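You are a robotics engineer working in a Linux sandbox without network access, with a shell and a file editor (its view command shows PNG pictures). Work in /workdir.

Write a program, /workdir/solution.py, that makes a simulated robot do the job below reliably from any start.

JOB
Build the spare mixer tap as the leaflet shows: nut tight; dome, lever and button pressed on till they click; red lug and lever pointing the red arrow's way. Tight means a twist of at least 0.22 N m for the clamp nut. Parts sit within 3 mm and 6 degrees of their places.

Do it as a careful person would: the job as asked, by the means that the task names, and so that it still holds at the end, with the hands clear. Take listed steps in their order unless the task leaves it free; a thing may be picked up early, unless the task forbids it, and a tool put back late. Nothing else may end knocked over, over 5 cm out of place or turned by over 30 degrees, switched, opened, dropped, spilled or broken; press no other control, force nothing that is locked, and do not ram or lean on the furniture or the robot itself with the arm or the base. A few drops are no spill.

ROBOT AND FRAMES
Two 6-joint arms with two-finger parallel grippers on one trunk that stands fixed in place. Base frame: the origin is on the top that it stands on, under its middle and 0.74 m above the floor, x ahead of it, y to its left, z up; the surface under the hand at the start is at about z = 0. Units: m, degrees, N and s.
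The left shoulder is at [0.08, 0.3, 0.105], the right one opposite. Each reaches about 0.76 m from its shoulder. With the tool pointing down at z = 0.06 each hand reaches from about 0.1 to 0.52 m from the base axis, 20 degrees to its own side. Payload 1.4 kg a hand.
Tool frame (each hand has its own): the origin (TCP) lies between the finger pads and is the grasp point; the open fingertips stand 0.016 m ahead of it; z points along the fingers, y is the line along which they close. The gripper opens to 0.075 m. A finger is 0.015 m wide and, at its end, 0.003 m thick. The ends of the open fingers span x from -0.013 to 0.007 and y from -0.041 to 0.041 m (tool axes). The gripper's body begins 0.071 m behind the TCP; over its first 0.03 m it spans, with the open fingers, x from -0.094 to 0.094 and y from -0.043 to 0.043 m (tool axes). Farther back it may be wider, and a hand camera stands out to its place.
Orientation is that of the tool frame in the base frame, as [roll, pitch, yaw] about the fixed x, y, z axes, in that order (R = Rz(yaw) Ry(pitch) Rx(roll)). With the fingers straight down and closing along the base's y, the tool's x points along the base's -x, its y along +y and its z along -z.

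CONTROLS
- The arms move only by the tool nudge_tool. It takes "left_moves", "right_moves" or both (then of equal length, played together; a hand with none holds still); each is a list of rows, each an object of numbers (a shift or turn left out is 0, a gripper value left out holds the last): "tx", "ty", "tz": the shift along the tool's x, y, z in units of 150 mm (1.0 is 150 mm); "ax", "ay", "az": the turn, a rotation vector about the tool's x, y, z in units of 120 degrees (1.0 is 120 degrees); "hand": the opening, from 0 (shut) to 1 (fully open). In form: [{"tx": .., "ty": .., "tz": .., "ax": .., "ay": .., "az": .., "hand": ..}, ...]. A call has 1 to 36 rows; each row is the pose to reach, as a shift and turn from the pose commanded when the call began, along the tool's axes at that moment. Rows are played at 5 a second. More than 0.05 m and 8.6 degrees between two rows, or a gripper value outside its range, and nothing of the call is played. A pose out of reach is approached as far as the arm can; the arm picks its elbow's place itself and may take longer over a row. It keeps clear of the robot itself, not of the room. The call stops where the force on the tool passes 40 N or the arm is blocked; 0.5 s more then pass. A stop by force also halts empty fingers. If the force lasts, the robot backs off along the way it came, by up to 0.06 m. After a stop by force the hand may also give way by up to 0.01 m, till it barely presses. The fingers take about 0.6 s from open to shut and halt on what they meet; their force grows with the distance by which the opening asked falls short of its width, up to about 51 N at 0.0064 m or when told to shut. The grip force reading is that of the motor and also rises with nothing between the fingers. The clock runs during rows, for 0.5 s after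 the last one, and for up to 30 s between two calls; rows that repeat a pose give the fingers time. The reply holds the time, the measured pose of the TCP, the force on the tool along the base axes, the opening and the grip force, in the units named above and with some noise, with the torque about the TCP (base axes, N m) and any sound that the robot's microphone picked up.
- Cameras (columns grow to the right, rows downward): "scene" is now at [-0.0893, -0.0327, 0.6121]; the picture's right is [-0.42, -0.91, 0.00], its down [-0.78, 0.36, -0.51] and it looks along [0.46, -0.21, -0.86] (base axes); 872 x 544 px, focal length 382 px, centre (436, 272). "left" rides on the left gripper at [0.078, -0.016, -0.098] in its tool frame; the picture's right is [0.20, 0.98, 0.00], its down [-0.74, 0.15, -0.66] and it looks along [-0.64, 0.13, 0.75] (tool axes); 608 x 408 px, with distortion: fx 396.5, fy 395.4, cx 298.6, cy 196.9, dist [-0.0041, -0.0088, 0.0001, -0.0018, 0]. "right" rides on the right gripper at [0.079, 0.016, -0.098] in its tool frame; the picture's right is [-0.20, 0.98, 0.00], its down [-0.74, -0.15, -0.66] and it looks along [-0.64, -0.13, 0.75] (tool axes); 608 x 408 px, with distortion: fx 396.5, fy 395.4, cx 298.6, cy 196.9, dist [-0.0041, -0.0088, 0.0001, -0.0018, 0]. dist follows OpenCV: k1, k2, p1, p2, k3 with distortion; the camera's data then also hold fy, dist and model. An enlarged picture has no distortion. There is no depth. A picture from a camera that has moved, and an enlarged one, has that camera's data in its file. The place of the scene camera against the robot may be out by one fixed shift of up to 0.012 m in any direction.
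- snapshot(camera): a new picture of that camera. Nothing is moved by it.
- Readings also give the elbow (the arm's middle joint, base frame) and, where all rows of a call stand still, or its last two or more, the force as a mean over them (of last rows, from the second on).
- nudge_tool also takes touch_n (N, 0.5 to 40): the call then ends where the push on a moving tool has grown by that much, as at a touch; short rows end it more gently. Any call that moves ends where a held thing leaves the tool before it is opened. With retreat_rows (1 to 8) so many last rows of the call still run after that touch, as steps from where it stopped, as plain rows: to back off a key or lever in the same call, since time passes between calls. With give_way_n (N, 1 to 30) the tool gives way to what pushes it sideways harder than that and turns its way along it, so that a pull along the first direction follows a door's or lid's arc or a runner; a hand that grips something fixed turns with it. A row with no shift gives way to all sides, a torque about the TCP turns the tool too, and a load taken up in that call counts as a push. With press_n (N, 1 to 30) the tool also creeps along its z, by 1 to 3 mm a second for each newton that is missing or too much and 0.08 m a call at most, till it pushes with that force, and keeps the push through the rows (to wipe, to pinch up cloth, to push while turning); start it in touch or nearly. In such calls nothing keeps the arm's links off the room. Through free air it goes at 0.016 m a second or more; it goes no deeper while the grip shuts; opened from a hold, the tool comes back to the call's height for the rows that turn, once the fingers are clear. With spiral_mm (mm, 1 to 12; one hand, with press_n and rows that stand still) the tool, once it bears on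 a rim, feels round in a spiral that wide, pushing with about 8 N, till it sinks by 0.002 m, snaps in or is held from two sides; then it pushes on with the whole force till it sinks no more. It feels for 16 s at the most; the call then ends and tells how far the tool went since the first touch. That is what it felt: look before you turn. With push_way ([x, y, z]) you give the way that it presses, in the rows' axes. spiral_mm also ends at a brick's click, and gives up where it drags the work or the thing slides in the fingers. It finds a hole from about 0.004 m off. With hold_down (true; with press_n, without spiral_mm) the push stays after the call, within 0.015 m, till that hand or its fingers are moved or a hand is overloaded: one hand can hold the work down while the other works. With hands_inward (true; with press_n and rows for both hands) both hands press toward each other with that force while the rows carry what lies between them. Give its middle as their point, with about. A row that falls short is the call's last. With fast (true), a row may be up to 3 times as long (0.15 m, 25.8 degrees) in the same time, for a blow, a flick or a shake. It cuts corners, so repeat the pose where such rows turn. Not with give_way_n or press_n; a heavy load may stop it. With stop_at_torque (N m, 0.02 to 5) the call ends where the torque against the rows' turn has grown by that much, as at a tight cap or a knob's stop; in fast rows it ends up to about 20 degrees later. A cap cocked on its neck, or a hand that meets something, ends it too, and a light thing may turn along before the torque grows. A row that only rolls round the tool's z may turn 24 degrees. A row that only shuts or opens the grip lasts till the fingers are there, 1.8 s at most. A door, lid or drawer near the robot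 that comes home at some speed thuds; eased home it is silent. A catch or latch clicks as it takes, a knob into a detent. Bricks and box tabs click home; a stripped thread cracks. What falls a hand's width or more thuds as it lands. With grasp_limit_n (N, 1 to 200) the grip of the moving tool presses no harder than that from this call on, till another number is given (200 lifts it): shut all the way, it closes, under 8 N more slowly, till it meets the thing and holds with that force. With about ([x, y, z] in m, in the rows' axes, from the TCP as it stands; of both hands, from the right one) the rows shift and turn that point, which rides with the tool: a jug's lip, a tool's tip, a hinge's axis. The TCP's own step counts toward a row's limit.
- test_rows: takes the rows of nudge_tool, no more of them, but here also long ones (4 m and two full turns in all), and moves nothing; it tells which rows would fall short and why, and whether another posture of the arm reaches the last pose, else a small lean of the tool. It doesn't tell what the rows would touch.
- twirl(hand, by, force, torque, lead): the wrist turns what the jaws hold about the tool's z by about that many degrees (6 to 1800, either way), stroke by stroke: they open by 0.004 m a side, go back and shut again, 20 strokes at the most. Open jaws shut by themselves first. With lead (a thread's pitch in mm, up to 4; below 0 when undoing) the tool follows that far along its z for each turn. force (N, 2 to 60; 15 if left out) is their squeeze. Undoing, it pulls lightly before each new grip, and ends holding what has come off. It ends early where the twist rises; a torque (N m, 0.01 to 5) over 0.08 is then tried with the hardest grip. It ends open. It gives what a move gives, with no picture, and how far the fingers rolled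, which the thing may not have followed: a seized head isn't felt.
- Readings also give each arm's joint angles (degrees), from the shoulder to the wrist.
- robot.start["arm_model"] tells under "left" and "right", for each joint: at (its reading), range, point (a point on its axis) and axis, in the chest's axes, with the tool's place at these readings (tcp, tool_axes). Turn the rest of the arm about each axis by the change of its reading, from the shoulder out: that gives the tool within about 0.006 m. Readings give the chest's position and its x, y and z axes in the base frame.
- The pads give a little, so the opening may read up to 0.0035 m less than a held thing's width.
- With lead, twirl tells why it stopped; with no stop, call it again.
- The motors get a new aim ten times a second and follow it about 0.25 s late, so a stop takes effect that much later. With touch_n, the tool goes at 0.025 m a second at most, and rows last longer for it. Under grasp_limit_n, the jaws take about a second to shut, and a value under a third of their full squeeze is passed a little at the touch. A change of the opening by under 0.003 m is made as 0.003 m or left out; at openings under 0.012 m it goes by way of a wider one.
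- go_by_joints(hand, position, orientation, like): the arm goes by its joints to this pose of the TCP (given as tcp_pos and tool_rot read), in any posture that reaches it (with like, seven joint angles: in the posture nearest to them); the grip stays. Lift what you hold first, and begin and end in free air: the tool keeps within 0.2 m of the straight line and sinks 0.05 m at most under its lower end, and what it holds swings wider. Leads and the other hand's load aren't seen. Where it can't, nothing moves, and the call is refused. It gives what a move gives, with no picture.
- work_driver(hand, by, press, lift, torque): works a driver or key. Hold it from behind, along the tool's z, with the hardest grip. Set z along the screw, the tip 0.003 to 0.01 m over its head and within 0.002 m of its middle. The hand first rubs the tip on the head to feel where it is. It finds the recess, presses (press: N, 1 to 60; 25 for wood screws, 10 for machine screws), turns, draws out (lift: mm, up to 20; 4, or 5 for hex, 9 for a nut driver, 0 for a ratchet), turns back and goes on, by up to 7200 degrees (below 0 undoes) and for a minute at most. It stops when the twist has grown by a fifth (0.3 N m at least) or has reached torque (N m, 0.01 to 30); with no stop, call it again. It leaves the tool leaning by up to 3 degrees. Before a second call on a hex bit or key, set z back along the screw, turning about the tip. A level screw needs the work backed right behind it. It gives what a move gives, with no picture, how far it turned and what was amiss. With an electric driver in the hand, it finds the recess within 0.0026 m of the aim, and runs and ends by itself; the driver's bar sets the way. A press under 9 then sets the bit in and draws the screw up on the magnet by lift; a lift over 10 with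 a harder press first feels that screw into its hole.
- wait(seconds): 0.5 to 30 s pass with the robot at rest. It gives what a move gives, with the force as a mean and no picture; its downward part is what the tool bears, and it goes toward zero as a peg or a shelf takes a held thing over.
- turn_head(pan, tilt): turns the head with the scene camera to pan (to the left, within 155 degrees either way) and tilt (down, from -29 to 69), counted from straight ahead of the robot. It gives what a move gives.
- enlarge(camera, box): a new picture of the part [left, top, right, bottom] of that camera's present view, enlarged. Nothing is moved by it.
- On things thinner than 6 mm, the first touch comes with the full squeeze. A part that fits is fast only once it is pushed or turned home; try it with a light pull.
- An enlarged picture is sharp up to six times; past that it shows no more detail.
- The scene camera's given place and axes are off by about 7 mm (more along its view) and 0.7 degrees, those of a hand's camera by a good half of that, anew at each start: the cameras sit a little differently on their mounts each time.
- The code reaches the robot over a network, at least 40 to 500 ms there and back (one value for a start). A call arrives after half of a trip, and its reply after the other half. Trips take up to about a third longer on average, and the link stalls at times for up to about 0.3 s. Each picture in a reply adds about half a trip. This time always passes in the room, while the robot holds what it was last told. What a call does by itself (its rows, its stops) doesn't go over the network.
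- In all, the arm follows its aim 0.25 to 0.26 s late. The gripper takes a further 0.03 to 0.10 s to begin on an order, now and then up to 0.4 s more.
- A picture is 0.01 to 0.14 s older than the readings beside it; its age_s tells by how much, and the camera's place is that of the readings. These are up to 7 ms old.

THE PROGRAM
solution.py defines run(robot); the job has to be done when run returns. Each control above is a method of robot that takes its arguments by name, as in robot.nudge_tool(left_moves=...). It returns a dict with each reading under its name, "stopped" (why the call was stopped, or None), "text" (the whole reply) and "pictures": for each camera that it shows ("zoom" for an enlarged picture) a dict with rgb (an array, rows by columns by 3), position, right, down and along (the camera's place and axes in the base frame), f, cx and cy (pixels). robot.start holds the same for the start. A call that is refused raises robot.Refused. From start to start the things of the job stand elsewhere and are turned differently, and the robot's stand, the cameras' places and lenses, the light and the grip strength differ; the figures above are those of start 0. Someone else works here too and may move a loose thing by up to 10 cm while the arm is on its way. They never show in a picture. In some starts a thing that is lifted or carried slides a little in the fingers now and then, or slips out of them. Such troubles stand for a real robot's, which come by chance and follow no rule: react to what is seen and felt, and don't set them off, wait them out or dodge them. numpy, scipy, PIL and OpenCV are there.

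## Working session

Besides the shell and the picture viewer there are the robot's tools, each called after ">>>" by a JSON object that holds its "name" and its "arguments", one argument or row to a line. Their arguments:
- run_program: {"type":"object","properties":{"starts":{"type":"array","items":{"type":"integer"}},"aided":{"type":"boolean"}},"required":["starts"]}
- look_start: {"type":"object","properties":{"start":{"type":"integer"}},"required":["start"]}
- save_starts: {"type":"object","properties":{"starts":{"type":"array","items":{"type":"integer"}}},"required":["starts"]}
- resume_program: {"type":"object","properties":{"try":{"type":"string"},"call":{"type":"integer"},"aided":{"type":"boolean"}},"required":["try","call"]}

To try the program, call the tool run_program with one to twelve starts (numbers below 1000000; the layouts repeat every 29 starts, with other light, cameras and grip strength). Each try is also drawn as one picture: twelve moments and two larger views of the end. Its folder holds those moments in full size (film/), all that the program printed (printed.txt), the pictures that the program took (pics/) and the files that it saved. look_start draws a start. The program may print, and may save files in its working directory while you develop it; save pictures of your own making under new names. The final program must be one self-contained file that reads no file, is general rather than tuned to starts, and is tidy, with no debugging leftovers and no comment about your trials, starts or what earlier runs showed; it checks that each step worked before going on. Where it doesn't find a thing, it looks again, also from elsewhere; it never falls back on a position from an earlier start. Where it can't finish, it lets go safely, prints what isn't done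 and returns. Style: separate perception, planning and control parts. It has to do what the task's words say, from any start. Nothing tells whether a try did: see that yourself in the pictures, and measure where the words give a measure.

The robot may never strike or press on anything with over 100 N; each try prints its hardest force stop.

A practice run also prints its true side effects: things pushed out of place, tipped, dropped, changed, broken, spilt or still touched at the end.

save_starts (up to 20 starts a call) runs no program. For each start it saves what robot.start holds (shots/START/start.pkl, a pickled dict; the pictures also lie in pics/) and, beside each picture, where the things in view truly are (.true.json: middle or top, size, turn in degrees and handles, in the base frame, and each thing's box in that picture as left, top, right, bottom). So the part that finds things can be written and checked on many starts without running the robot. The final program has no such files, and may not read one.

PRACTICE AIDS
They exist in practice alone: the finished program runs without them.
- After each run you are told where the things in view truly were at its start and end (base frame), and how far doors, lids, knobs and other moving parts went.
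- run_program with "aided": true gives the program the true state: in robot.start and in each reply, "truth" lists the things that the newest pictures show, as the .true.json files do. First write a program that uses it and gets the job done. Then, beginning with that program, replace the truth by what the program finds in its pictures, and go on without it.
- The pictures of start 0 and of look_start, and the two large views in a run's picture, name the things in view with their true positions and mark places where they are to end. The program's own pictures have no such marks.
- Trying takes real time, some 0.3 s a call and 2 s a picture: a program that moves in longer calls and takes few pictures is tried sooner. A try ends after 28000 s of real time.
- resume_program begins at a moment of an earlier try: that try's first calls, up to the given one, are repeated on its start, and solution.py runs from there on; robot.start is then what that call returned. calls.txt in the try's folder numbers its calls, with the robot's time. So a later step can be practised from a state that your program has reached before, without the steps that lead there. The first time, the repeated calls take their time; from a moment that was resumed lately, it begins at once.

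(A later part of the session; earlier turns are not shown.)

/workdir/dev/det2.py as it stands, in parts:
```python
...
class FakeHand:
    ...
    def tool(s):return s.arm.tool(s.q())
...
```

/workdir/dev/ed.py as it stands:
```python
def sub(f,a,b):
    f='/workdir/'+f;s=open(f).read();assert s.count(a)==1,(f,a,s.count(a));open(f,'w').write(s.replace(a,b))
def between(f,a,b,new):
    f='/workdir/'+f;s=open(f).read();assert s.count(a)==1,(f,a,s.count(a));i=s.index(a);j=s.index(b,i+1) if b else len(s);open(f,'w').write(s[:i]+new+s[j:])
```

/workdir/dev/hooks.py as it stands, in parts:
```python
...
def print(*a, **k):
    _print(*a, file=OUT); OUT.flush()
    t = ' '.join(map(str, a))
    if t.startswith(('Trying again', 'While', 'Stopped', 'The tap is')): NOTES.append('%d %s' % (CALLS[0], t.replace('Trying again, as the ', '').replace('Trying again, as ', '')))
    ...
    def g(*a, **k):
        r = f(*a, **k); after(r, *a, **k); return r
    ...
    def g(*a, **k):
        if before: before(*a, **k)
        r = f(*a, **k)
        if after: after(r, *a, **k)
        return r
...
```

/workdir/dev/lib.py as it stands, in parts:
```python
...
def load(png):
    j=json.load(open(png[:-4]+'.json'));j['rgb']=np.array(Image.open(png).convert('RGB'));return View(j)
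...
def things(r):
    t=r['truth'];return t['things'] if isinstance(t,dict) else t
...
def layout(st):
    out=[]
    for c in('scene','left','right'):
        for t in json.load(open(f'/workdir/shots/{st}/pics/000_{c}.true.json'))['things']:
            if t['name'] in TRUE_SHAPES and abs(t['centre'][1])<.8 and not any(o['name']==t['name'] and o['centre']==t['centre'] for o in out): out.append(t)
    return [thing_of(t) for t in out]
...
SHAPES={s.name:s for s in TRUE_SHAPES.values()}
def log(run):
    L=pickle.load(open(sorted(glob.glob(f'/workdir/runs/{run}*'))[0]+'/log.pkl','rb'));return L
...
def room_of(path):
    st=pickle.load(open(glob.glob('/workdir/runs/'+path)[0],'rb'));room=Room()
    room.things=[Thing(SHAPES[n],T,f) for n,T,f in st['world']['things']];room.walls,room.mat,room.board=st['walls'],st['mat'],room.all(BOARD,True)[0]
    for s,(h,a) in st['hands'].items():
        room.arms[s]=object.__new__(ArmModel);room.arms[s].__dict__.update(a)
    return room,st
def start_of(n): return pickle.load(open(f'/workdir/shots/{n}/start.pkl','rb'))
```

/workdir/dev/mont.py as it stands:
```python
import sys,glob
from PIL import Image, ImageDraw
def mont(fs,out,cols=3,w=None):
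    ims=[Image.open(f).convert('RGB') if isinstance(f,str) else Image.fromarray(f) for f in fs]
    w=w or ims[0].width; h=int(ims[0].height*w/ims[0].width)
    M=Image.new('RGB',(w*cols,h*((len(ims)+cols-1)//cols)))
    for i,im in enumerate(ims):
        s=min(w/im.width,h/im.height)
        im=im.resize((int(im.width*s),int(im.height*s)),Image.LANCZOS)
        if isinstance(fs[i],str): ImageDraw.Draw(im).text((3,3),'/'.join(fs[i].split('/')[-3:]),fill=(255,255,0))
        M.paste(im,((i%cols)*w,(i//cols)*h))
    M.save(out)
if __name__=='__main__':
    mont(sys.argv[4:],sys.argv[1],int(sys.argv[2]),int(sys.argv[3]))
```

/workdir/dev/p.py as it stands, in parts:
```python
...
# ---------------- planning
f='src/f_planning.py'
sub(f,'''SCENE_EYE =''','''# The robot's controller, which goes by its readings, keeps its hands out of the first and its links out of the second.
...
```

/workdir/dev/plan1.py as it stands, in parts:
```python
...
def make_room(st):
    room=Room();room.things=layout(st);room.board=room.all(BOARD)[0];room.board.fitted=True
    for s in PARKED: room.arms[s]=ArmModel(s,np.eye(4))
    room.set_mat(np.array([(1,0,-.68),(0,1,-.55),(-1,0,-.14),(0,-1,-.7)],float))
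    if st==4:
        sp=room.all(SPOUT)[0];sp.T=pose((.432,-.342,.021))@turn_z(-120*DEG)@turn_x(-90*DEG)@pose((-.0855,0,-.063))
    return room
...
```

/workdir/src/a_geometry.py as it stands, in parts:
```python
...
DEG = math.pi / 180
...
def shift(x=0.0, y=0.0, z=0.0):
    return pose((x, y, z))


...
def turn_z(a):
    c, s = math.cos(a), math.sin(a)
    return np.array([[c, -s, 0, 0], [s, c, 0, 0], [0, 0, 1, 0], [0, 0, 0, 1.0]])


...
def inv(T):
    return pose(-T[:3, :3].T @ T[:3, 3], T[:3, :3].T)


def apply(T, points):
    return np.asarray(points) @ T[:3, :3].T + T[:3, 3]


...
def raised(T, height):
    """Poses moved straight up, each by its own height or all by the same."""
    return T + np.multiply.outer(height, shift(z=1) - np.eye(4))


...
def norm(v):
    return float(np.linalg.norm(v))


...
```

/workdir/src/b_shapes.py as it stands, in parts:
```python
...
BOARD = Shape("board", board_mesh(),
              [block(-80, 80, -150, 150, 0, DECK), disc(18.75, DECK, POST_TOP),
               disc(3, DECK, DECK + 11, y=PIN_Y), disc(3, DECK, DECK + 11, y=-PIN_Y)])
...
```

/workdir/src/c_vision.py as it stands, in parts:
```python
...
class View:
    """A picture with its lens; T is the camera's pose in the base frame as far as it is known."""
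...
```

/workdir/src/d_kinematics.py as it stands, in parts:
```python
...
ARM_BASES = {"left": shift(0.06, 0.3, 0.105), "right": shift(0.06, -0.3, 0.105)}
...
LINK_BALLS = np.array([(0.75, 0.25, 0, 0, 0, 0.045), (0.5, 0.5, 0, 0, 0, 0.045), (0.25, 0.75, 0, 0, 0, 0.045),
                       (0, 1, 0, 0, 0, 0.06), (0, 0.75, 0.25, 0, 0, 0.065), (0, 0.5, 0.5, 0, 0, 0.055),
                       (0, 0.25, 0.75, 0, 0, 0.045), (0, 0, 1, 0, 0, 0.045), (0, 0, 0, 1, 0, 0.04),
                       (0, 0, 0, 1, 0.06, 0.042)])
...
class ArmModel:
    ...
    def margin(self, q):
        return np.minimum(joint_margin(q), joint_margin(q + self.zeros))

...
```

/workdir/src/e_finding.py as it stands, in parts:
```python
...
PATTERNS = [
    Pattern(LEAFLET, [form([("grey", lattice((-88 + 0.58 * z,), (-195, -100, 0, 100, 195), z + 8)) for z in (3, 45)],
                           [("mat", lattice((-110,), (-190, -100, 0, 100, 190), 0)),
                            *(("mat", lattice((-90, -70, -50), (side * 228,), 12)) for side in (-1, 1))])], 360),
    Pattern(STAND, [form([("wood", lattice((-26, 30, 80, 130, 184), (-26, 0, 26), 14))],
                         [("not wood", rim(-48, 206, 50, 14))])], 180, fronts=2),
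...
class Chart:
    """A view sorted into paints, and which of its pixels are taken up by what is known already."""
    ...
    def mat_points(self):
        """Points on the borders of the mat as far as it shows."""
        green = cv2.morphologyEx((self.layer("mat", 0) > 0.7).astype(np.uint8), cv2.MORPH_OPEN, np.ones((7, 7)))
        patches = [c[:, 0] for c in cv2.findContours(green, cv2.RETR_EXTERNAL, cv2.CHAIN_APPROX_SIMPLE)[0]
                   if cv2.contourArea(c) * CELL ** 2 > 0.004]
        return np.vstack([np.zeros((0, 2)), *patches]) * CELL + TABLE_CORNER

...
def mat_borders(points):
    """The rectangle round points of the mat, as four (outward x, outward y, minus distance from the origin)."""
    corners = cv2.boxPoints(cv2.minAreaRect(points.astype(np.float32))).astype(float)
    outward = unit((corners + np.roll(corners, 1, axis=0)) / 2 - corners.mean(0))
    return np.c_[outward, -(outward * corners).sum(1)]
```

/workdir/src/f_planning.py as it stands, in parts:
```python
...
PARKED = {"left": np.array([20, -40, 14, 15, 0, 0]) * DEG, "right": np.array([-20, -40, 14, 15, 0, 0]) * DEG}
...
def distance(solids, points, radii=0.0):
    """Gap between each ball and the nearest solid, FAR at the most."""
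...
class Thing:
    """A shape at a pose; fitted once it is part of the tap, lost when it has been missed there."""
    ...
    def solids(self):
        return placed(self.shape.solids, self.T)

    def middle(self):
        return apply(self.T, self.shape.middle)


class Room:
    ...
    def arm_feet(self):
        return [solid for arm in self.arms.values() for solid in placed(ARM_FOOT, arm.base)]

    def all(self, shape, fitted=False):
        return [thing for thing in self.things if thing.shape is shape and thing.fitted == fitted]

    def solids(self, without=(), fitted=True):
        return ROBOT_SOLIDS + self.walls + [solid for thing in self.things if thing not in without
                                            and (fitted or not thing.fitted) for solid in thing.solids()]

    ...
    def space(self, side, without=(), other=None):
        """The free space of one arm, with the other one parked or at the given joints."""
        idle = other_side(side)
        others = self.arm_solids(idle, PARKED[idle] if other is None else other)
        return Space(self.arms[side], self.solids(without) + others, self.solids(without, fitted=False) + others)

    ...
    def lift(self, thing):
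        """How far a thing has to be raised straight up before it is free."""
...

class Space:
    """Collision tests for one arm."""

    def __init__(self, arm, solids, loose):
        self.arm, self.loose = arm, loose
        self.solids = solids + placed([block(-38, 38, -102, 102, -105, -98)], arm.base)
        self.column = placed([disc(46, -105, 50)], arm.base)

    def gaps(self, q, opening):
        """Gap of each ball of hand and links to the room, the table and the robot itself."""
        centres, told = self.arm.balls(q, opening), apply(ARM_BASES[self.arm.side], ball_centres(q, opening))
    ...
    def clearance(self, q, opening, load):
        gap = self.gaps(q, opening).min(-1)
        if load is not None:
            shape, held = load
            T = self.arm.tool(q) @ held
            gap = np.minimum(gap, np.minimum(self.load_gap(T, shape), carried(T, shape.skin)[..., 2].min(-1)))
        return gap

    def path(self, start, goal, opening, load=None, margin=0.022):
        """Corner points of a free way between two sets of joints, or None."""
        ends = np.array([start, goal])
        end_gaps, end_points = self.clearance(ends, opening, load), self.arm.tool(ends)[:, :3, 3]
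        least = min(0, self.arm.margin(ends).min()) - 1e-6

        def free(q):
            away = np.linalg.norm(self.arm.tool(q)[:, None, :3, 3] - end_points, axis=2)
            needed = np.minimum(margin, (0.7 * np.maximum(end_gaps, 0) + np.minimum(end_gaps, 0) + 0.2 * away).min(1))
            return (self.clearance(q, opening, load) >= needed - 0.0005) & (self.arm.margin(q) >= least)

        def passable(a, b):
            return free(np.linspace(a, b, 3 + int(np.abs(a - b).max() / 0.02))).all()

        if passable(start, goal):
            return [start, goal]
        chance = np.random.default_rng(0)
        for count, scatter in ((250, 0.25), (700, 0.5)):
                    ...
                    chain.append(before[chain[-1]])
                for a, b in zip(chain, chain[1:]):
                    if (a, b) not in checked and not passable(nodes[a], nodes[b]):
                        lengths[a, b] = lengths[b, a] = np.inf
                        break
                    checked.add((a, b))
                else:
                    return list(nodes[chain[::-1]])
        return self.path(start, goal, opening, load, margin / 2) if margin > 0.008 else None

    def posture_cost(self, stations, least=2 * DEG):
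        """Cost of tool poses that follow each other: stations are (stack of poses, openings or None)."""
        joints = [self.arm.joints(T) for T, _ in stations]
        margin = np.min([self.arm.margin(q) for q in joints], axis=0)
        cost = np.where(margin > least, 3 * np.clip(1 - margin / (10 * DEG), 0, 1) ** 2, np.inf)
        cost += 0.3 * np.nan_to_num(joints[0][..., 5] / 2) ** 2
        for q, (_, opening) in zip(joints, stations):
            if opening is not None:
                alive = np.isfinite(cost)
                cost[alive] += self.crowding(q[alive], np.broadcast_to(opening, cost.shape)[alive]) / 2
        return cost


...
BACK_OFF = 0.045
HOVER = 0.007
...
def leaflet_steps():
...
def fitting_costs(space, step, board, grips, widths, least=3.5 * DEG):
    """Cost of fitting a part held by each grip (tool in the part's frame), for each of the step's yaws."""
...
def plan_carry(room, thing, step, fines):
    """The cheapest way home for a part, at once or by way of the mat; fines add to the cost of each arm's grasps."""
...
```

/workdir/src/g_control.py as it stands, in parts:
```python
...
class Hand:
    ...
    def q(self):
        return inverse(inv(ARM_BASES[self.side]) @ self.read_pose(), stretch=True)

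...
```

```bash
cd /workdir; grep -n "==\|Trying\|While\|TRI\|BIAS\|witness\|forget" runs/018_start1/out.txt | cut -c1-190 | head -90
```

```text
18:== survey [21 11s] lack [] 595
49:== survey [53 90s] lack [] 595
50:== [53 90s] gasket [283.08 468.39  14.  ] left 1.2 185 None
72:   BIAS gasket felt [-0.5   0.48  2.88  0.24  0.12 -0.25]
77:== [75 129s] deck plate [272.91 560.36  14.  ] left 0.9 93 None
99:   BIAS deck plate felt [-0.27  0.44  1.31  0.28  0.17 -0.11]
104:== [97 168s] bearing ring [315.39   4.57  -0.  ] left 1.1 391 None
105:== [97 168s] bearing ring [ 327.16 -244.73    0.  ] left 1.4 497 None
127:   BIAS bearing ring felt [-1.1   0.83  0.25  0.32  0.17  0.11]
133:== [120 208s] spout [ 402.18 -125.55   19.91] right 4.4 118 None
145:[133 234s] witness [  1.2  -47.37  26.64  80.52 -14.44  19.4 ]
150:[136 241s] TRI spout [0.77 0.75] 374 [ 2.31 -2.95  2.79  0.47  0.13 -0.19] depth 4.36 of 666
157:[141 246s] TRI spout [0.79 0.71] 375 [ 1.26 -1.64  1.55  0.26  0.01 -0.17] depth 2.58 of 660
164:[146 252s] TRI spout [0.78 0.7 ] 364 [ 1.66 -2.18  1.99  0.44  0.15 -0.17] depth 3.05 of 661
176:   BIAS spout felt [-2.66  1.5  -2.11  0.19  0.17  0.1 ]
182:== spout yaw 0.0
185:== swivel [165 284s] -99.35167849313191 to 0.0
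195:== [180 319s] bearing ring [ 327.16 -244.73    0.  ] right 1.6 546 None
224:   BIAS bearing ring felt [-1.4  -1.51 -0.08 -0.41  0.12  0.17]
230:== [211 370s] cartridge [  27.39 -109.88    0.  ] right 3.0 354 [190.  15.   0.]
233:Trying again, as the cartridge is not where it was.
236:   forget cartridge [  27.39 -109.88    0.  ]
238:== survey [220 386s] lack [] 329
239:== [220 386s] cartridge [ -44.15 -122.51    0.  ] right 2.6 270 [190.  15.   0.]
245:Trying again, as there is no free way.
246:While clearing up, there is no free way.
247:While clearing up, there is no free way.
248:While clearing up, there is no free way.
249:While clearing up, there is no free way.
251:== survey [237 463s] lack [] 366
252:Trying again, as the cartridge cannot be fitted as it is held.
253:While clearing up, there is no free way.
254:While clearing up, there is no free way.
255:While clearing up, there is no free way.
256:While clearing up, there is no free way.
258:== survey [244 517s] lack [] 366
259:Trying again, as the cartridge cannot be fitted as it is held.
260:While clearing up, there is no free way.
261:While clearing up, there is no free way.
262:While clearing up, there is no free way.
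263:While clearing up, there is no free way.
265:== survey [251 572s] lack [] 366
266:Trying again, as the cartridge cannot be fitted as it is held.
267:While clearing up, there is no free way.
268:While clearing up, there is no free way.
269:While clearing up, there is no free way.
270:While clearing up, there is no free way.
272:== survey [258 629s] lack [] 366
273:Trying again, as the cartridge cannot be fitted as it is held.
274:While clearing up, there is no free way.
275:While clearing up, there is no free way.
276:While clearing up, there is no free way.
277:While clearing up, there is no free way.
279:== survey [265 683s] lack [] 365
280:Trying again, as the cartridge cannot be fitted as it is held.
281:While clearing up, there is no free way.
282:While clearing up, there is no free way.
283:While clearing up, there is no free way.
284:While clearing up, there is no free way.
286:== survey [272 737s] lack [] 365
287:Trying again, as the cartridge cannot be fitted as it is held.
288:While clearing up, there is no free way.
289:While clearing up, there is no free way.
290:While clearing up, there is no free way.
291:While clearing up, there is no free way.
293:== survey [279 788s] lack [] 365
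294:Trying again, as the cartridge cannot be fitted as it is held.
295:While clearing up, there is no free way.
296:While clearing up, there is no free way.
297:While clearing up, there is no free way.
298:While clearing up, there is no free way.
300:== survey [286 843s] lack [] 366
301:Trying again, as the cartridge cannot be fitted as it is held.
302:While clearing up, there is no free way.
303:While clearing up, there is no free way.
304:While clearing up, there is no free way.
305:While clearing up, there is no free way.
307:== survey [293 905s] lack [] 365
308:Trying again, as the cartridge cannot be fitted as it is held.
309:While clearing up, there is no free way.
317:   forget cartridge [295.77 -90.67  -0.31]
319:== survey [307 966s] lack [] 330
320:== [307 966s] cartridge [293.76 -89.75   0.  ] right 3.4 265 [295. -55.   0.]
333:   forget cartridge [294.05 -55.19  -1.45]
335:== survey [325 1002s] lack [] 329
336:== [325 1002s] cartridge [295.87 -56.25   0.  ] left 1.2 514 None
348:[335 1027s] witness [ 45.63  26.03 -14.4   40.33  31.89 -51.35]
353:[338 1032s] TRI cartridge [0.69 0.56] 352 [-0.32 -0.14 -1.55 -0.16  2.16 -0.39] depth -2.66 of 154
360:[341 1035s] TRI cartridge [0.61 0.6 ] 349 [ 0.24 -0.06 -0.59  0.19  2.47 -0.51] depth -2.17 of 154
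368:   BIAS cartridge felt [ 0.17  0.27 -0.56  0.25 -0.05 -0.08]
```

```bash
cd /workdir; sed -n 228,252p runs/018_start1/out.txt | cut -c1-200; sed -n 308,334p runs/018_start1/out.txt | cut -c1-200; ls runs/018_start1/state*; ls -la --time-style=full-iso runs/018_start1/out.txt runs/018_start3/out.txt runs/018_start1/state_053*
```

```text
   truth bearing ring [0.329, 0.231, 0.06] -161.0 1 [0.056, 0.065]
   truth bearing ring [0.329, 0.231, 0.11] -81.0 2 [0.105, 0.114]
== [211 370s] cartridge [  27.39 -109.88    0.  ] right 3.0 354 [190.  15.   0.]
   [212 377s] travel miss [-0.6  -1.33 -0.68  0.01 -0.12 -0.05] F [-0.4 -0.5  0. ] M [-0.03  0.01  0.  ] op 43.1 0.0
[213 377s] front cartridge 0.09 27 [  34.93 -116.61    0.6 ] 31 0 [ 7.92 -7.48  0.6   0.08  0.03 19.2 ]
Trying again, as the cartridge is not where it was.
   [216 386s] travel miss [ 2.18 -1.19  1.03 -0.12  0.15 -0.21] F [ 0.2 -0.7  0. ] M [-0.02 -0.02  0.01] op 43.1 0.1
[218 386s] front board 0.92 325 [324.67 232.6   -0.16] -170 0 [ 0.16  0.06 -0.16  0.02 -0.05 -0.01]
   forget cartridge [  27.39 -109.88    0.  ]
[220 386s] front cartridge 0.90 316 [ -44.1  -122.67   -0.85] 40 0 [-0.68 -3.85 -0.85 -0.36  0.09 10.08]
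== survey [220 386s] lack [] 329
== [220 386s] cartridge [ -44.15 -122.51    0.  ] right 2.6 270 [190.  15.   0.]
   [222 400s] travel miss [ 0.93 -1.62 -1.75 -0.62 -0.37 -0.29] F [0.  0.5 0.2] M [0.04 0.03 0.01] op 43.1 0.0
[223 400s] front cartridge 0.78 237 [ -45.04 -122.56    1.08] 40 0 [-0.53 -0.82  1.08  0.21  0.42 29.8 ]
   [225 404s] settled miss [ 0.73 -0.17 -1.69 -0.02 -0.08  0.15] F [0.4 0.  0.3] M [ 0.03  0.01 -0.01] op 43.1 0.1
   [227 406s] settled miss [ 0.11 -0.41 -0.97 -0.01 -0.1   0.06] F [ 0.3 -0.3  0.2] M [ 0.01 -0.06  0.  ] op 43.1 0.0
   [228 408s] fingers miss [-0.4  -0.72 -0.78 -0.16  0.14 -0.  ] F [-1.5  1.1 -1.2] M [-0.01 -0.04  0.  ] op 26.9 28.3
Trying again, as there is no free way.
While clearing up, there is no free way.
While clearing up, there is no free way.
While clearing up, there is no free way.
While clearing up, there is no free way.
[236 463s] front board 0.92 326 [324.63 232.59  -0.11] -170 0 [ 0.12  0.04 -0.11  0.   -0.03 -0.01]
== survey [237 463s] lack [] 366
Trying again, as the cartridge cannot be fitted as it is held.
Trying again, as the cartridge cannot be fitted as it is held.
While clearing up, there is no free way.
   [296 953s] travel miss [ 0.95 -0.17  0.12 -0.03  0.04  0.18] F [ 0.9  1.2 -0.3] M [-0.01 -0.01 -0.02] op 26.8 28.0
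[297 953s] held 0.68 185 [-1.14 -1.16 -0.4   1.14 -2.35  1.18]
   [298 956s] lower to 0.0 lag 0.2 miss [ 1.06 -0.41  0.17  0.11 -0.18 -0.06] F [-0.9  0.8 -0.8] M [-0.01 -0.04  0.03] op 26.8 28.3
   [299 958s] bear [3.] at 0.0 lag -0.3 miss [ 0.76 -0.71 -0.48  0.13 -0.04 -0.04] F [0.1 0.2 2.9] M [ 0.   -0.05 -0.01] op 26.8 28.5
   [301 960s] fingers miss [ 0.36 -0.37 -0.92  0.3   0.1  -0.13] F [ 0.2 -0.4 -0.1] M [-0.01 -0.01  0.01] op 42.8 0.2
   [303 966s] travel miss [-1.25 -1.35  0.98 -0.07 -0.19 -0.2 ] F [ 0.1  0.9 -0.7] M [ 0.03 -0.01  0.02] op 42.8 0.0
[305 966s] front board 0.92 326 [324.67 232.61  -0.17] -170 0 [ 0.16  0.06 -0.17  0.02 -0.05 -0.01]
   forget cartridge [295.77 -90.67  -0.31]
[307 966s] front cartridge 0.88 270 [295.49 -90.09  -2.7 ] -0 1 [11.91  0.09 -2.7  -0.59 -0.77 29.65]
== survey [307 966s] lack [] 330
== [307 966s] cartridge [293.76 -89.75   0.  ] right 3.4 265 [295. -55.   0.]
   [308 975s] travel miss [ 0.09  1.07 -0.47  0.18 -0.07 -0.09] F [ 0.1 -0.3 -0.1] M [ 0.04 -0.03  0.05] op 42.8 0.1
[309 975s] front cartridge 0.75 229 [293.6  -92.1   -0.68] -0 0 [-0.38 -3.17 -0.68 -0.34  0.17 30.09]
   [310 978s] settled miss [-0.12 -0.22 -0.16 -0.01 -0.16 -0.18] F [ 0.3 -0.1  0.6] M [0.03 0.01 0.  ] op 42.8 0.0
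   [311 979s] settled miss [-0.21 -0.68 -0.41 -0.08 -0.04 -0.2 ] F [-1.1 -0.6  0.1] M [0.   0.05 0.04] op 42.8 0.1
   [312 981s] fingers miss [ 0.1  -0.89 -1.37 -0.17 -0.01 -0.12] F [-0.3  0.1  0.4] M [0.06 0.   0.02] op 26.6 27.9
   [314 988s] travel miss [ 0.71 -0.19 -0.18 -0.08  0.04 -0.08] F [0.8 0.3 0.2] M [-0.02  0.02  0.04] op 26.6 27.8
[315 988s] held 0.75 206 [-2.54 -1.11 -0.12  0.41 -2.33  0.22]
   [316 991s] lower to 0.0 lag -1.2 miss [-0.89 -0.01 -1.17  0.18  0.24 -0.03] F [ 0.4 -0.7  2. ] M [ 0.01  0.04 -0.01] op 26.6 28.0
   [317 992s] bear [3.] at 0.0 lag -1.5 miss [-0.88 -0.22 -1.45  0.09  0.21 -0.03] F [-0.1 -0.2  3. ] M [0.   0.02 0.01] op 26.6 27.9
   [319 995s] fingers miss [-0.19 -0.23 -1.19 -0.   -0.    0.  ] F [ 0.   0.4 -0.4] M [ 0.02 -0.02 -0.03] op 42.7 0.1
   [321 1002s] travel miss [-0.34 -1.07 -0.63  0.01 -0.21 -0.09] F [0.1 0.2 0.2] M [0.02 0.   0.02] op 42.7 0.1
[323 1002s] front board 0.92 327 [324.67 232.6   -0.16] -170 0 [ 0.16  0.05 -0.16  0.02 -0.05 -0.01]
   forget cartridge [294.05 -55.19  -1.45]
[325 1002s] front cartridge 0.87 285 [298.69 -56.55  -4.38] 120 1 [12.87  2.87 -4.38 -0.36 -1.13 -0.09]
runs/018_start1/state_053_gasket.pkl
runs/018_start1/state_075_deck_plate.pkl
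runs/018_start1/state_097_bearing_ring.pkl
runs/018_start1/state_120_spout.pkl
runs/018_start1/state_164_bearing_ring.pkl
runs/018_start1/state_211_cartridge.pkl
runs/018_start1/state_352_clamp_nut.pkl
runs/018_start1/state_372_tighten.pkl
runs/018_start1/state_421_dome.pkl
runs/018_start1/state_455_lever.pkl
runs/018_start1/state_484_button.pkl
-rw-r--r-- 1 agent agent 50931 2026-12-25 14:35:15.084145337 +0000 runs/018_start1/out.txt
-rw-r--r-- 1 agent agent 47874 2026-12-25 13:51:20.072042236 +0000 runs/018_start1/state_053_gasket.pkl
-rw-r--r-- 1 agent agent 44402 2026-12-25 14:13:27.905371507 +0000 runs/018_start3/out.txt
```

```bash
cd /workdir/dev; cat > why3.py <<'E'
from lib import *
L=log('018_start1');room,st=room_of('018_start1/state_211*')
e=[e for e in L if e['n']==237][0];W=e['world'];room.things=[Thing(SHAPES[a],T,f) for a,T,f in W['things']];room.board=room.all(BOARD,True)[0]
(side,(i,held)),=W['loads'].items();th=room.things[i];q=e['qs'][side];print(side,q/DEG,e['qs']['left']/DEG,room.mat)
sp=room.space(side,[th]);G=sp.gaps(q,.027);print('gap',G.min(),G.argmin(),np.sort(G)[:5],np.argsort(G)[:5],'clear',sp.clearance(q[None],.027,(th.shape,held)),'margin',sp.arm.margin(q)/DEG)
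print(sp.arm.tool(q)[:3,3], LINK_BALLS)
for goal in (PARKED[side],):
    Q=np.linspace(q,goal,20);G=sp.gaps(Q,.027);print(np.c_[G.min(1)*1e3,G.argmin(1),sp.clearance(Q,.027,(th.shape,held))*1e3].round(1).T)
    t0=time.time();print(sp.path(q,goal,.027,(th.shape,held)),time.time()-t0)
E
python why3.py
```

```text
right [123.3516 -16.2375  38.4217  52.3008 -10.323   45.4723] [ 20.0854 -39.7896  13.6626  15.0275   0.0237  -0.0934] [[-0.0179  0.9998 -0.7638]
 [-0.9998 -0.0179 -0.0879]
 [ 0.0179 -0.9998 -0.4269]
 [ 0.9998  0.0179 -0.7177]]
gap 0.020198692947626114 43 [0.0202 0.0258 0.0276 0.029  0.0313] [43 56 60 57 76] clear [0.0202] margin 16.648402745210117
[-0.0463 -0.1241  0.0698] [[0.75  0.25  0.    0.    0.    0.045]
 [0.5   0.5   0.    0.    0.    0.045]
 [0.25  0.75  0.    0.    0.    0.045]
 [0.    1.    0.    0.    0.    0.06 ]
 [0.    0.75  0.25  0.    0.    0.065]
 [0.    0.5   0.5   0.    0.    0.055]
 [0.    0.25  0.75  0.    0.    0.045]
 [0.    0.    1.    0.    0.    0.045]
 [0.    0.    0.    1.    0.    0.04 ]
 [0.    0.    0.    1.    0.06  0.042]]
[[ 20.2  -4.1 -35.4 -48.3 -28.    4.4  38.8  50.   50.   50.   50.   50.   50.   50.   50.   50.   50.   50.   50.   50. ]
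 [ 43.   76.   76.   76.   76.   76.   76.    0.    0.    0.    0.    0.    0.    0.    0.    0.    0.    0.    0.    0. ]
 [ 20.2  -4.1 -35.4 -48.3 -28.    4.4  38.8  50.   50.   50.   50.   50.   50.   50.   50.   50.   50.   50.   50.   50. ]]
[array([ 2.1529, -0.2834,  0.6706,  0.9128, -0.1802,  0.7936]), array([ 2.0799, -0.7195,  0.6824,  1.0126, -0.0047,  0.7855]), array([-0.3491, -0.6981,  0.2443,  0.2618,  0.    ,  0.    ])] 4.973597764968872
```

```bash
cd /workdir; cp src/f_planning.py /tmp/f_old.py; python - <<'E'
import sys;sys.path.insert(0,'dev')
from ed import *
f='src/f_planning.py'
between(f,"        def free(q):\n            away","    def posture_cost",'''        def free(q):
            away = np.linalg.norm(self.arm.tool(q)[:, None, :3, 3] - end_points, axis=2)
            needed = np.minimum(margin, (0.7 * np.maximum(end_gaps, 0) + np.minimum(end_gaps, 0) + 0.2 * away).min(1))
            return (self.clearance(q, opening, load) >= needed - 0.0005) & (self.arm.margin(q) >= least)

        corners = [start, goal] if passable(start, goal, free) else grow_together(start, goal, free)
        if corners is None:
            return self.path(start, goal, opening, load, margin / 2) if margin > 0.008 else None
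        return shortened(corners, free)

''')
sub(f,'''class Space:
    """Collision tests for one arm."""
''','''def apart(a, b):
    """Lengths of the moves from each of some sets of joints to each of some others."""
    return np.linalg.norm((np.array(a)[:, None] - np.array(b)) * (1.3, 1.3, 1, 0.7, 0.7, 0.5), axis=2)


def passable(a, b, free):
    q = np.linspace(a, b, 3 + int(np.abs(a - b).max() / 0.02))
    return free(q).all()


def grow_together(start, goal, free):
    """Grows a tree of free moves from each end till they meet; gives the way through them, or None."""
    chance, trees, count = np.random.default_rng(0), ([[start]], [[goal]]), 24
    for round_ in range(50):
        own, other = trees[round_ % 2], trees[1 - round_ % 2]
        tips = np.array([chain[-1] for chain in own])
        share = np.clip(chance.uniform(-0.5, 1.5, (count, 1)), 0, 1)
        aims = np.where(chance.random((count, 1)) < 0.6, start + share * (goal - start), chance.choice(tips, count))
        aims += min(0.6, 0.2 + 0.03 * round_) * (chance.normal(size=(count, 6)) * (0.6, 1, 1, 0.8, 0.5, 0.7)
                                                 - (0, 0.6, 0.2, 0.2, 0, 0))
        nearest = apart(aims, tips).argmin(1)
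        steps = aims - tips[nearest]
        steps /= np.maximum(1, np.abs(steps).max(1, keepdims=True) / 0.4)
        ways = tips[nearest, None] + np.linspace(0.05, 1, 20)[:, None] * steps[:, None]
        passed = np.cumprod(free(ways.reshape(-1, 6)).reshape(count, -1), axis=1).sum(1)
        grown = [own[k] + [way[n - 1 if n == len(way) else 2 * n // 3]] for k, way, n in zip(nearest, ways, passed) if n > 3]
        own += grown
        if grown:
            lengths = apart([chain[-1] for chain in grown], [chain[-1] for chain in other])
            for k in chance.permutation(len(grown))[:6]:
                way = grown[k] + other[lengths[k].argmin()][::-1]
                if passable(grown[k][-1], way[len(grown[k])], free):
                    return way[::-1] if round_ % 2 else way
    return None


def shortened(corners, free):
    """The same way with its detours cut off."""
    for _ in range(3):
        if len(corners) == 2:
            break
        points = [a + share * (b - a) for a, b in zip(corners, corners[1:]) for share in (0, 0.5)] + [corners[-1]]
        corners, k = [points[0]], 0
        while k < len(points) - 1:
            k = next((n for n in range(len(points) - 1, k + 2 - k % 2, -1) if passable(points[k], points[n], free)),
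                     k + 2 - k % 2)
            corners.append(points[k])
    return corners


class Space:
    """Collision tests for one arm."""
''')
E
grep -n dijkstra src/*.py
cd dev; cat > pathb.py <<'E'
from plan1 import *
import lib,textwrap,re
from scipy.sparse.csgraph import dijkstra
lib.dijkstra=dijkstra
src=open('/tmp/f_old.py').read();a=src.index('    def path(');b=src.index('    def posture_cost')
exec(textwrap.dedent(src[a:b]).replace('def path(','def old_path(').replace('self.path(','old_path(self,'),lib.__dict__)
steps=leaflet_steps();rng=np.random.default_rng(1);R=[]
def length(c):return sum(apart([a],[b])[0,0] for a,b in zip(c,c[1:]))
for st in map(int,sys.argv[1:]):
    room=make_room(st);board=room.board.T
    for i,step in enumerate(steps):
        c=room.all(step.shape)
        if not c:continue
        th=c[0]
        if step.shape.radius<.08:
            for k in range(20):
                d=rng.normal(size=2);T=shift(*(d/norm(d)*.09))@th.T
                if distance(room.solids([th])+room.arm_feet(),apply(T,th.shape.skin)).min()>.01:th.T=T;break
        p=plan_carry(room,th,step,dict(left=0,right=0))
        if np.isfinite(p.cost):
            sp=room.space(p.side,[th]);g=step.grasps.T[p.grasp];w=step.grasps.width[p.grasp];J=sp.arm.joints
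            if p.spot is None:
                cs=fitting_costs(sp,step,board,g[None],np.array([w]))[0];dest=board@shift(z=step.entry+HOVER+.004)@turn_z(step.yaws[cs.argmin()])
            else: dest=raised(p.spot,.025)
            for s,(a,b,o,l) in ((room.space(p.side),(PARKED[p.side],J(th.T@g@shift(z=-BACK_OFF)),.075,None)),(sp,(J(raised(th.T@g,room.lift(th))),J(dest@g),w,(th.shape,inv(g))))):
                if np.isnan(b).any():continue
                r=[]
                for f in (lib.old_path,Space.path):
                    t0=time.time();c=f(s,a,b,o,l);r+=[time.time()-t0,np.nan if c is None else length(c)/length([a,b]),0 if c is None else len(c)]
                if r[2]!=2:R.append(r)
                if r[2]==0 or r[5]==0 or r[0]>3 or r[3]>3:print(st,step.shape.name,l is not None,np.round(r,2),flush=True)
        else:print(st,step.shape.name,'NONE',th.T[:2,3])
        th.T=board@shift(z=step.home);th.fitted=True
R=np.array(R);print(len(R),np.nanmean(R,0),np.nanmax(R,0))
E
(python pathb.py $(seq 0 13) > /tmp/a.txt 2>&1 &); python pathb.py $(seq 14 28) > /tmp/b.txt 2>&1; sleep 20; cat /tmp/a.txt /tmp/b.txt
```

```text
src/a_geometry.py:7:from scipy.sparse.csgraph import dijkstra
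0 cartridge NONE [ 0.5787 -0.3575]
0 button NONE [ 0.1617 -0.297 ]
2 bearing ring True [5.91 1.45 5.   0.65 1.24 5.  ]
5 lever True [3.43 1.22 4.   0.25 1.4  4.  ]
9 bearing ring NONE [ 0.1406 -0.3412]
11 clamp nut True [3.98 1.46 4.   0.39 2.03 4.  ]
12 bearing ring False [14.4    nan  0.    0.26  1.16  4.  ]
12 bearing ring True [16.06   nan  0.    0.33  1.76  4.  ]
13 lever False [4.25 1.08 3.   0.33 1.11 4.  ]
13 lever True [7.38 1.02 3.   1.98 1.44 5.  ]
13 button NONE [0.6189 0.012 ]
149 [0.6554 1.0665 3.1342 0.1524 1.1449 3.2483] [16.0623  1.6278  5.      1.9819  2.4706  5.    ]
15 lever True [5.67 1.62 4.   0.54 1.82 5.  ]
16 lever False [11.22   nan  0.    0.34  1.18  4.  ]
16 lever True [11.03   nan  0.    0.46  2.15  4.  ]
18 button NONE [0.1504 0.1878]
19 dome True [4.68 1.2  4.   0.58 1.42 4.  ]
20 lever NONE [ 0.1872 -0.069 ]
23 dome False [4.02 1.02 3.   0.21 1.24 3.  ]
23 dome True [20.07   nan  0.    0.63  1.52  4.  ]
25 bearing ring NONE [ 0.1635 -0.3033]
26 clamp nut True [5.21 1.17 4.   0.44 1.38 5.  ]
167 [0.6318 1.0496 3.1018 0.1303 1.1282 3.1856] [20.0706  1.6219  5.      0.6311  2.147   5.    ]
```

```bash
cd /workdir; sed -i '/^from scipy.sparse.csgraph import dijkstra$/d' src/a_geometry.py; head -12 src/a_geometry.py; ls dev/set/*.pkl | wc -l; cd dev; cat > mats.py <<'E'
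from lib import *
out={}
for s in range(29):
    v=View(start_of(s)['pictures']['scene']);v.T=v.told
    c=Chart(v);m=mat_borders(c.mat_points());out[s]=m
    far=m[np.argmax(m[:,0])];print(s,far.round(3),end='; ')
pickle.dump(out,open('mats.pkl','wb'))
E
python mats.py; sed -n 1,176p ../src/b_shapes.py | grep -n "CARTRIDGE\|NUT\|RING\|BUTTON\|DOME\|LEVER" -A4 | head -90
```

```text
import functools
import math

import cv2
import numpy as np
from scipy.optimize import least_squares
from scipy.spatial import ConvexHull
from scipy.spatial.transform import Rotation

# ======================================================================================
# GEOMETRY: poses are 4x4 matrices, lengths are metres, angles are radians
# ======================================================================================
12
0 [ 1.     0.    -0.735]; 1 [ 1.     0.015 -0.731]; 2 [ 1.     0.014 -0.746]; 3 [ 1.     0.    -0.717]; 4 [ 1.    -0.011 -0.747]; 5 [ 1.     0.    -0.735]; 6 [ 1.     0.006 -0.735]; 7 [ 1.    -0.011 -0.726]; 8 [ 1.     0.006 -0.681]; 9 [ 1.    -0.014 -0.727]; 10 [ 1.     0.    -0.723]; 11 [ 1.     0.    -0.738]; 12 [ 1.    -0.015 -0.659]; 13 [ 1.     0.    -0.723]; 14 [ 1.    -0.01  -0.732]; 15 [ 1.     0.023 -0.725]; 16 [ 0.707 -0.707 -0.567]; 17 [ 1.     0.    -0.726]; 18 [ 1.     0.025 -0.743]; 19 [ 1.     0.005 -0.726]; 20 [ 1.    -0.01  -0.724]; 21 [ 1.    -0.015 -0.718]; 22 [ 1.     0.008 -0.752]; 23 [ 1.     0.    -0.738]; 24 [ 1.     0.01  -0.708]; 25 [ 1.     0.    -0.717]; 26 [ 1.    -0.01  -0.687]; 27 [ 1.    -0.011 -0.726]; 28 [ 1.     0.006 -0.709]; 133:RING = Shape("bearing ring",
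134-             lathe([(19, 7.2), (19, 0.9), (19.8, 0), (23.5, 0), (24, 0.6), (24, 7.5), (23.5, 8), (19.8, 8), (19, 7.2)],
135-                   drawn=(0, 5, 6, 7), caps=False, crease=60 * DEG),
136-             [disc(24, 0, 8)])
137-SPOUT = Shape("spout",
--
142:CARTRIDGE = Shape("cartridge",
143-                  lathe([(14, 0), (14, 25.6), (13.2, 26.4), (9.1, 26.4), (9.1, 31), (8.3, 31.8)],
144-                        drawn=(1,), crease=80 * DEG)
145-                  + box(-3.5, 3.5, -5.1, 5.1, 31.8, 51.5) + box(13, 17.3, -2.9, 2.9, 9, 21),
146-                  [disc(14, 0, 26.4), disc(9.1, 26.4, 31.8), block(-3.5, 3.5, -5.1, 5.1, 31.8, 51.5),
--
148:NUT = Shape("clamp nut", lathe([(21.4, 0), (21.4, 16.6), (20.3, 17.7), (9.6, 17.7), (9.6, 13.7)],
149-                               drawn=(2, 3, 4), crease=80 * DEG), [disc(21.5, 0, 18)], weight=0.4)
150:DOME = Shape("dome", lathe([(25, 0), (25, 16), (24.2, 21.5), (21.2, 24.2), (17, 25.7), (9.7, 25.7), (9.7, 20.9)],
151-                           crease=80 * DEG), [disc(25, 0, 26)], weight=0.6)
152:LEVER = Shape("lever", lever_mesh(), [disc(18, 0, 22), disc(3.8, 22, 27.4), rod((16, 15.7), (68, 31), 7)],
153-              weight=0.6)
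154:BUTTON = Shape("button", lathe([(8.5, 0), (8.5, 8.2), (5, 9.9), (0.3, 10.5)], drawn=(1,), crease=80 * DEG),
155-               [disc(8.5, 0, 10.5)])
156-
157-# Sections of a finger: z, back edge x, inner face y at the back and at the front, outer face y at the front.
158-FINGER_SECTIONS = [(-62.8, -95.4, 4.7, 3.8, 21.4), (-50, -93.2, 3.5, 3.1, 21.5), (-40, -57.1, 2.5, 2.5, 17.5),
```

```bash
cd /workdir; grep -h "bearing ring" runs/017_start0/out.txt | cut -c1-150 | sort | uniq -c | sort -rn | head -8; cd dev; python - <<'E'
from lib import *
for s in range(29):
    L=layout(s);n={}
    for t in L:n[t.shape.name]=n.get(t.shape.name,0)+1
    miss=[p.shape.name for p in PATTERNS if n.get(p.shape.name,0)<p.count]
    near=[(t.shape.name,round(min(norm(t.middle()[:2]-b[:2,3]) for b in ARM_BASES.values())*1e3)) for t in L if min(norm(t.middle()[:2]-b[:2,3]) for b in ARM_BASES.values())<.125]
    if miss or near:print(s,miss,near)
d=pickle.load(open('set/0.pkl','rb'));print([(t['name'],t['centre']) for t in d['truth'] if 'ring' in t['name']])
E
```

```text
      1 the bearing ring did not slide on; trying again
      1 [203 306s] ontap bearing ring 0.84 161 [  0.17   0.03  55.57   0.49   0.04 149.98]
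      1 Not done: spout, bearing ring, cartridge, clamp nut, dome, lever, button.
      1 == [139 181s] bearing ring [ 244. -691.    0.] right 1.2 407 None
      1 == [139 181s] bearing ring [ 134. -377.    0.] right 2.5 157 None
      1    truth bearing ring [0.318, -0.182, 0.06] 61.0 0 [0.056, 0.064]
      1    truth bearing ring [0.134, -0.377, 0.004] -10.0 0 [0.0, 0.008]
      1    BIAS bearing ring felt [-0.76 -1.56  1.06 -0.36  0.07  0.09] seen [-0.75 -1.54  1.39] ray [ 0.23  0.81 -0.54]
0 ['bearing ring'] []
6 ['leaflet'] [('bearing ring', 113)]
8 [] [('bearing ring', 119)]
9 ['leaflet'] []
10 [] [('bearing ring', 115)]
12 ['dome'] [('bearing ring', 112)]
17 [] [('button', 122)]
19 [] [('clamp nut', 115)]
22 [] [('clamp nut', 90)]
25 ['leaflet', 'spout stand'] [('bearing ring', 114)]
26 ['lever'] []
[('bearing ring', [0.244, -0.691, 0.004]), ('bearing ring', [0.134, -0.377, 0.004])]
```

```bash
cd /workdir; grep -n "def dip" -A8 src/*.py; grep -n "LEANS" src/*.py | cut -c1-170; grep -n "^BALL_\|^HAND_BALLS\|^LINK_BALLS\|^FINGERTIP" src/*.py | cut -c1-200
```

```text
src/d_kinematics.py:123:def dip(T, level):
src/d_kinematics.py-124-    """How far the fingertips of tools at these poses reach below a level."""
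src/d_kinematics.py-125-    tips = np.array([(FINGER_SECTIONS[-1][1], 0, FINGER_SECTIONS[-1][0]), (FINGER_FRONT, 0, FINGER_SECTIONS[-1][0])])
src/d_kinematics.py-126-    return np.maximum(level - carried(T, tips * MM)[..., 2].min(-1), 0)
src/d_kinematics.py-127-
src/d_kinematics.py-128-
src/d_kinematics.py-129-class ArmModel:
src/d_kinematics.py-130-    """One arm as it truly stands: its base, joint zeros and camera mount differ from what it reports."""
src/d_kinematics.py-131-
src/f_planning.py:314:LEANS = np.arange(-30, 46, 5) * DEG
src/f_planning.py:354:            for i, lean in enumerate(LEANS) for k, heading in enumerate(HEADINGS)]
src/f_planning.py:359:    choices = [(lean, behind, *depth) for lean in LEANS for behind in (-20, 0, 20, 35) for depth in depths]
src/f_planning.py:368:         100 * i + 50 + k, True) for i, lean in enumerate(LEANS) for k in range(4)]
src/f_planning.py:614:    poses = T @ np.array([pinch(heading, lean, height, height) for lean in LEANS for heading in HEADINGS])
src/f_planning.py:617:    cost += np.where(joint_margin(strained) > 0, 0, 6) + np.repeat((LEANS / (25 * DEG)) ** 2, len(HEADINGS))
src/b_shapes.py:162:FINGERTIP = np.array([1.0, 0.0, 16.3]) * MM
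src/d_kinematics.py:102:HAND_BALLS, BALL_FINGER = hand_balls()
src/d_kinematics.py:104:LINK_BALLS = np.array([(0.75, 0.25, 0, 0, 0, 0.045), (0.5, 0.5, 0, 0, 0, 0.045), (0.25, 0.75, 0, 0, 0, 0.045),
src/d_kinematics.py:108:BALL_RADII = np.r_[HAND_BALLS[:, 3], LINK_BALLS[:, 5]]
src/f_planning.py:15:FINGERTIP_BALLS = np.r_[(BALL_FINGER != 0) & (HAND_BALLS[:, 2] > -0.01), np.zeros(len(LINK_BALLS), bool)]
```

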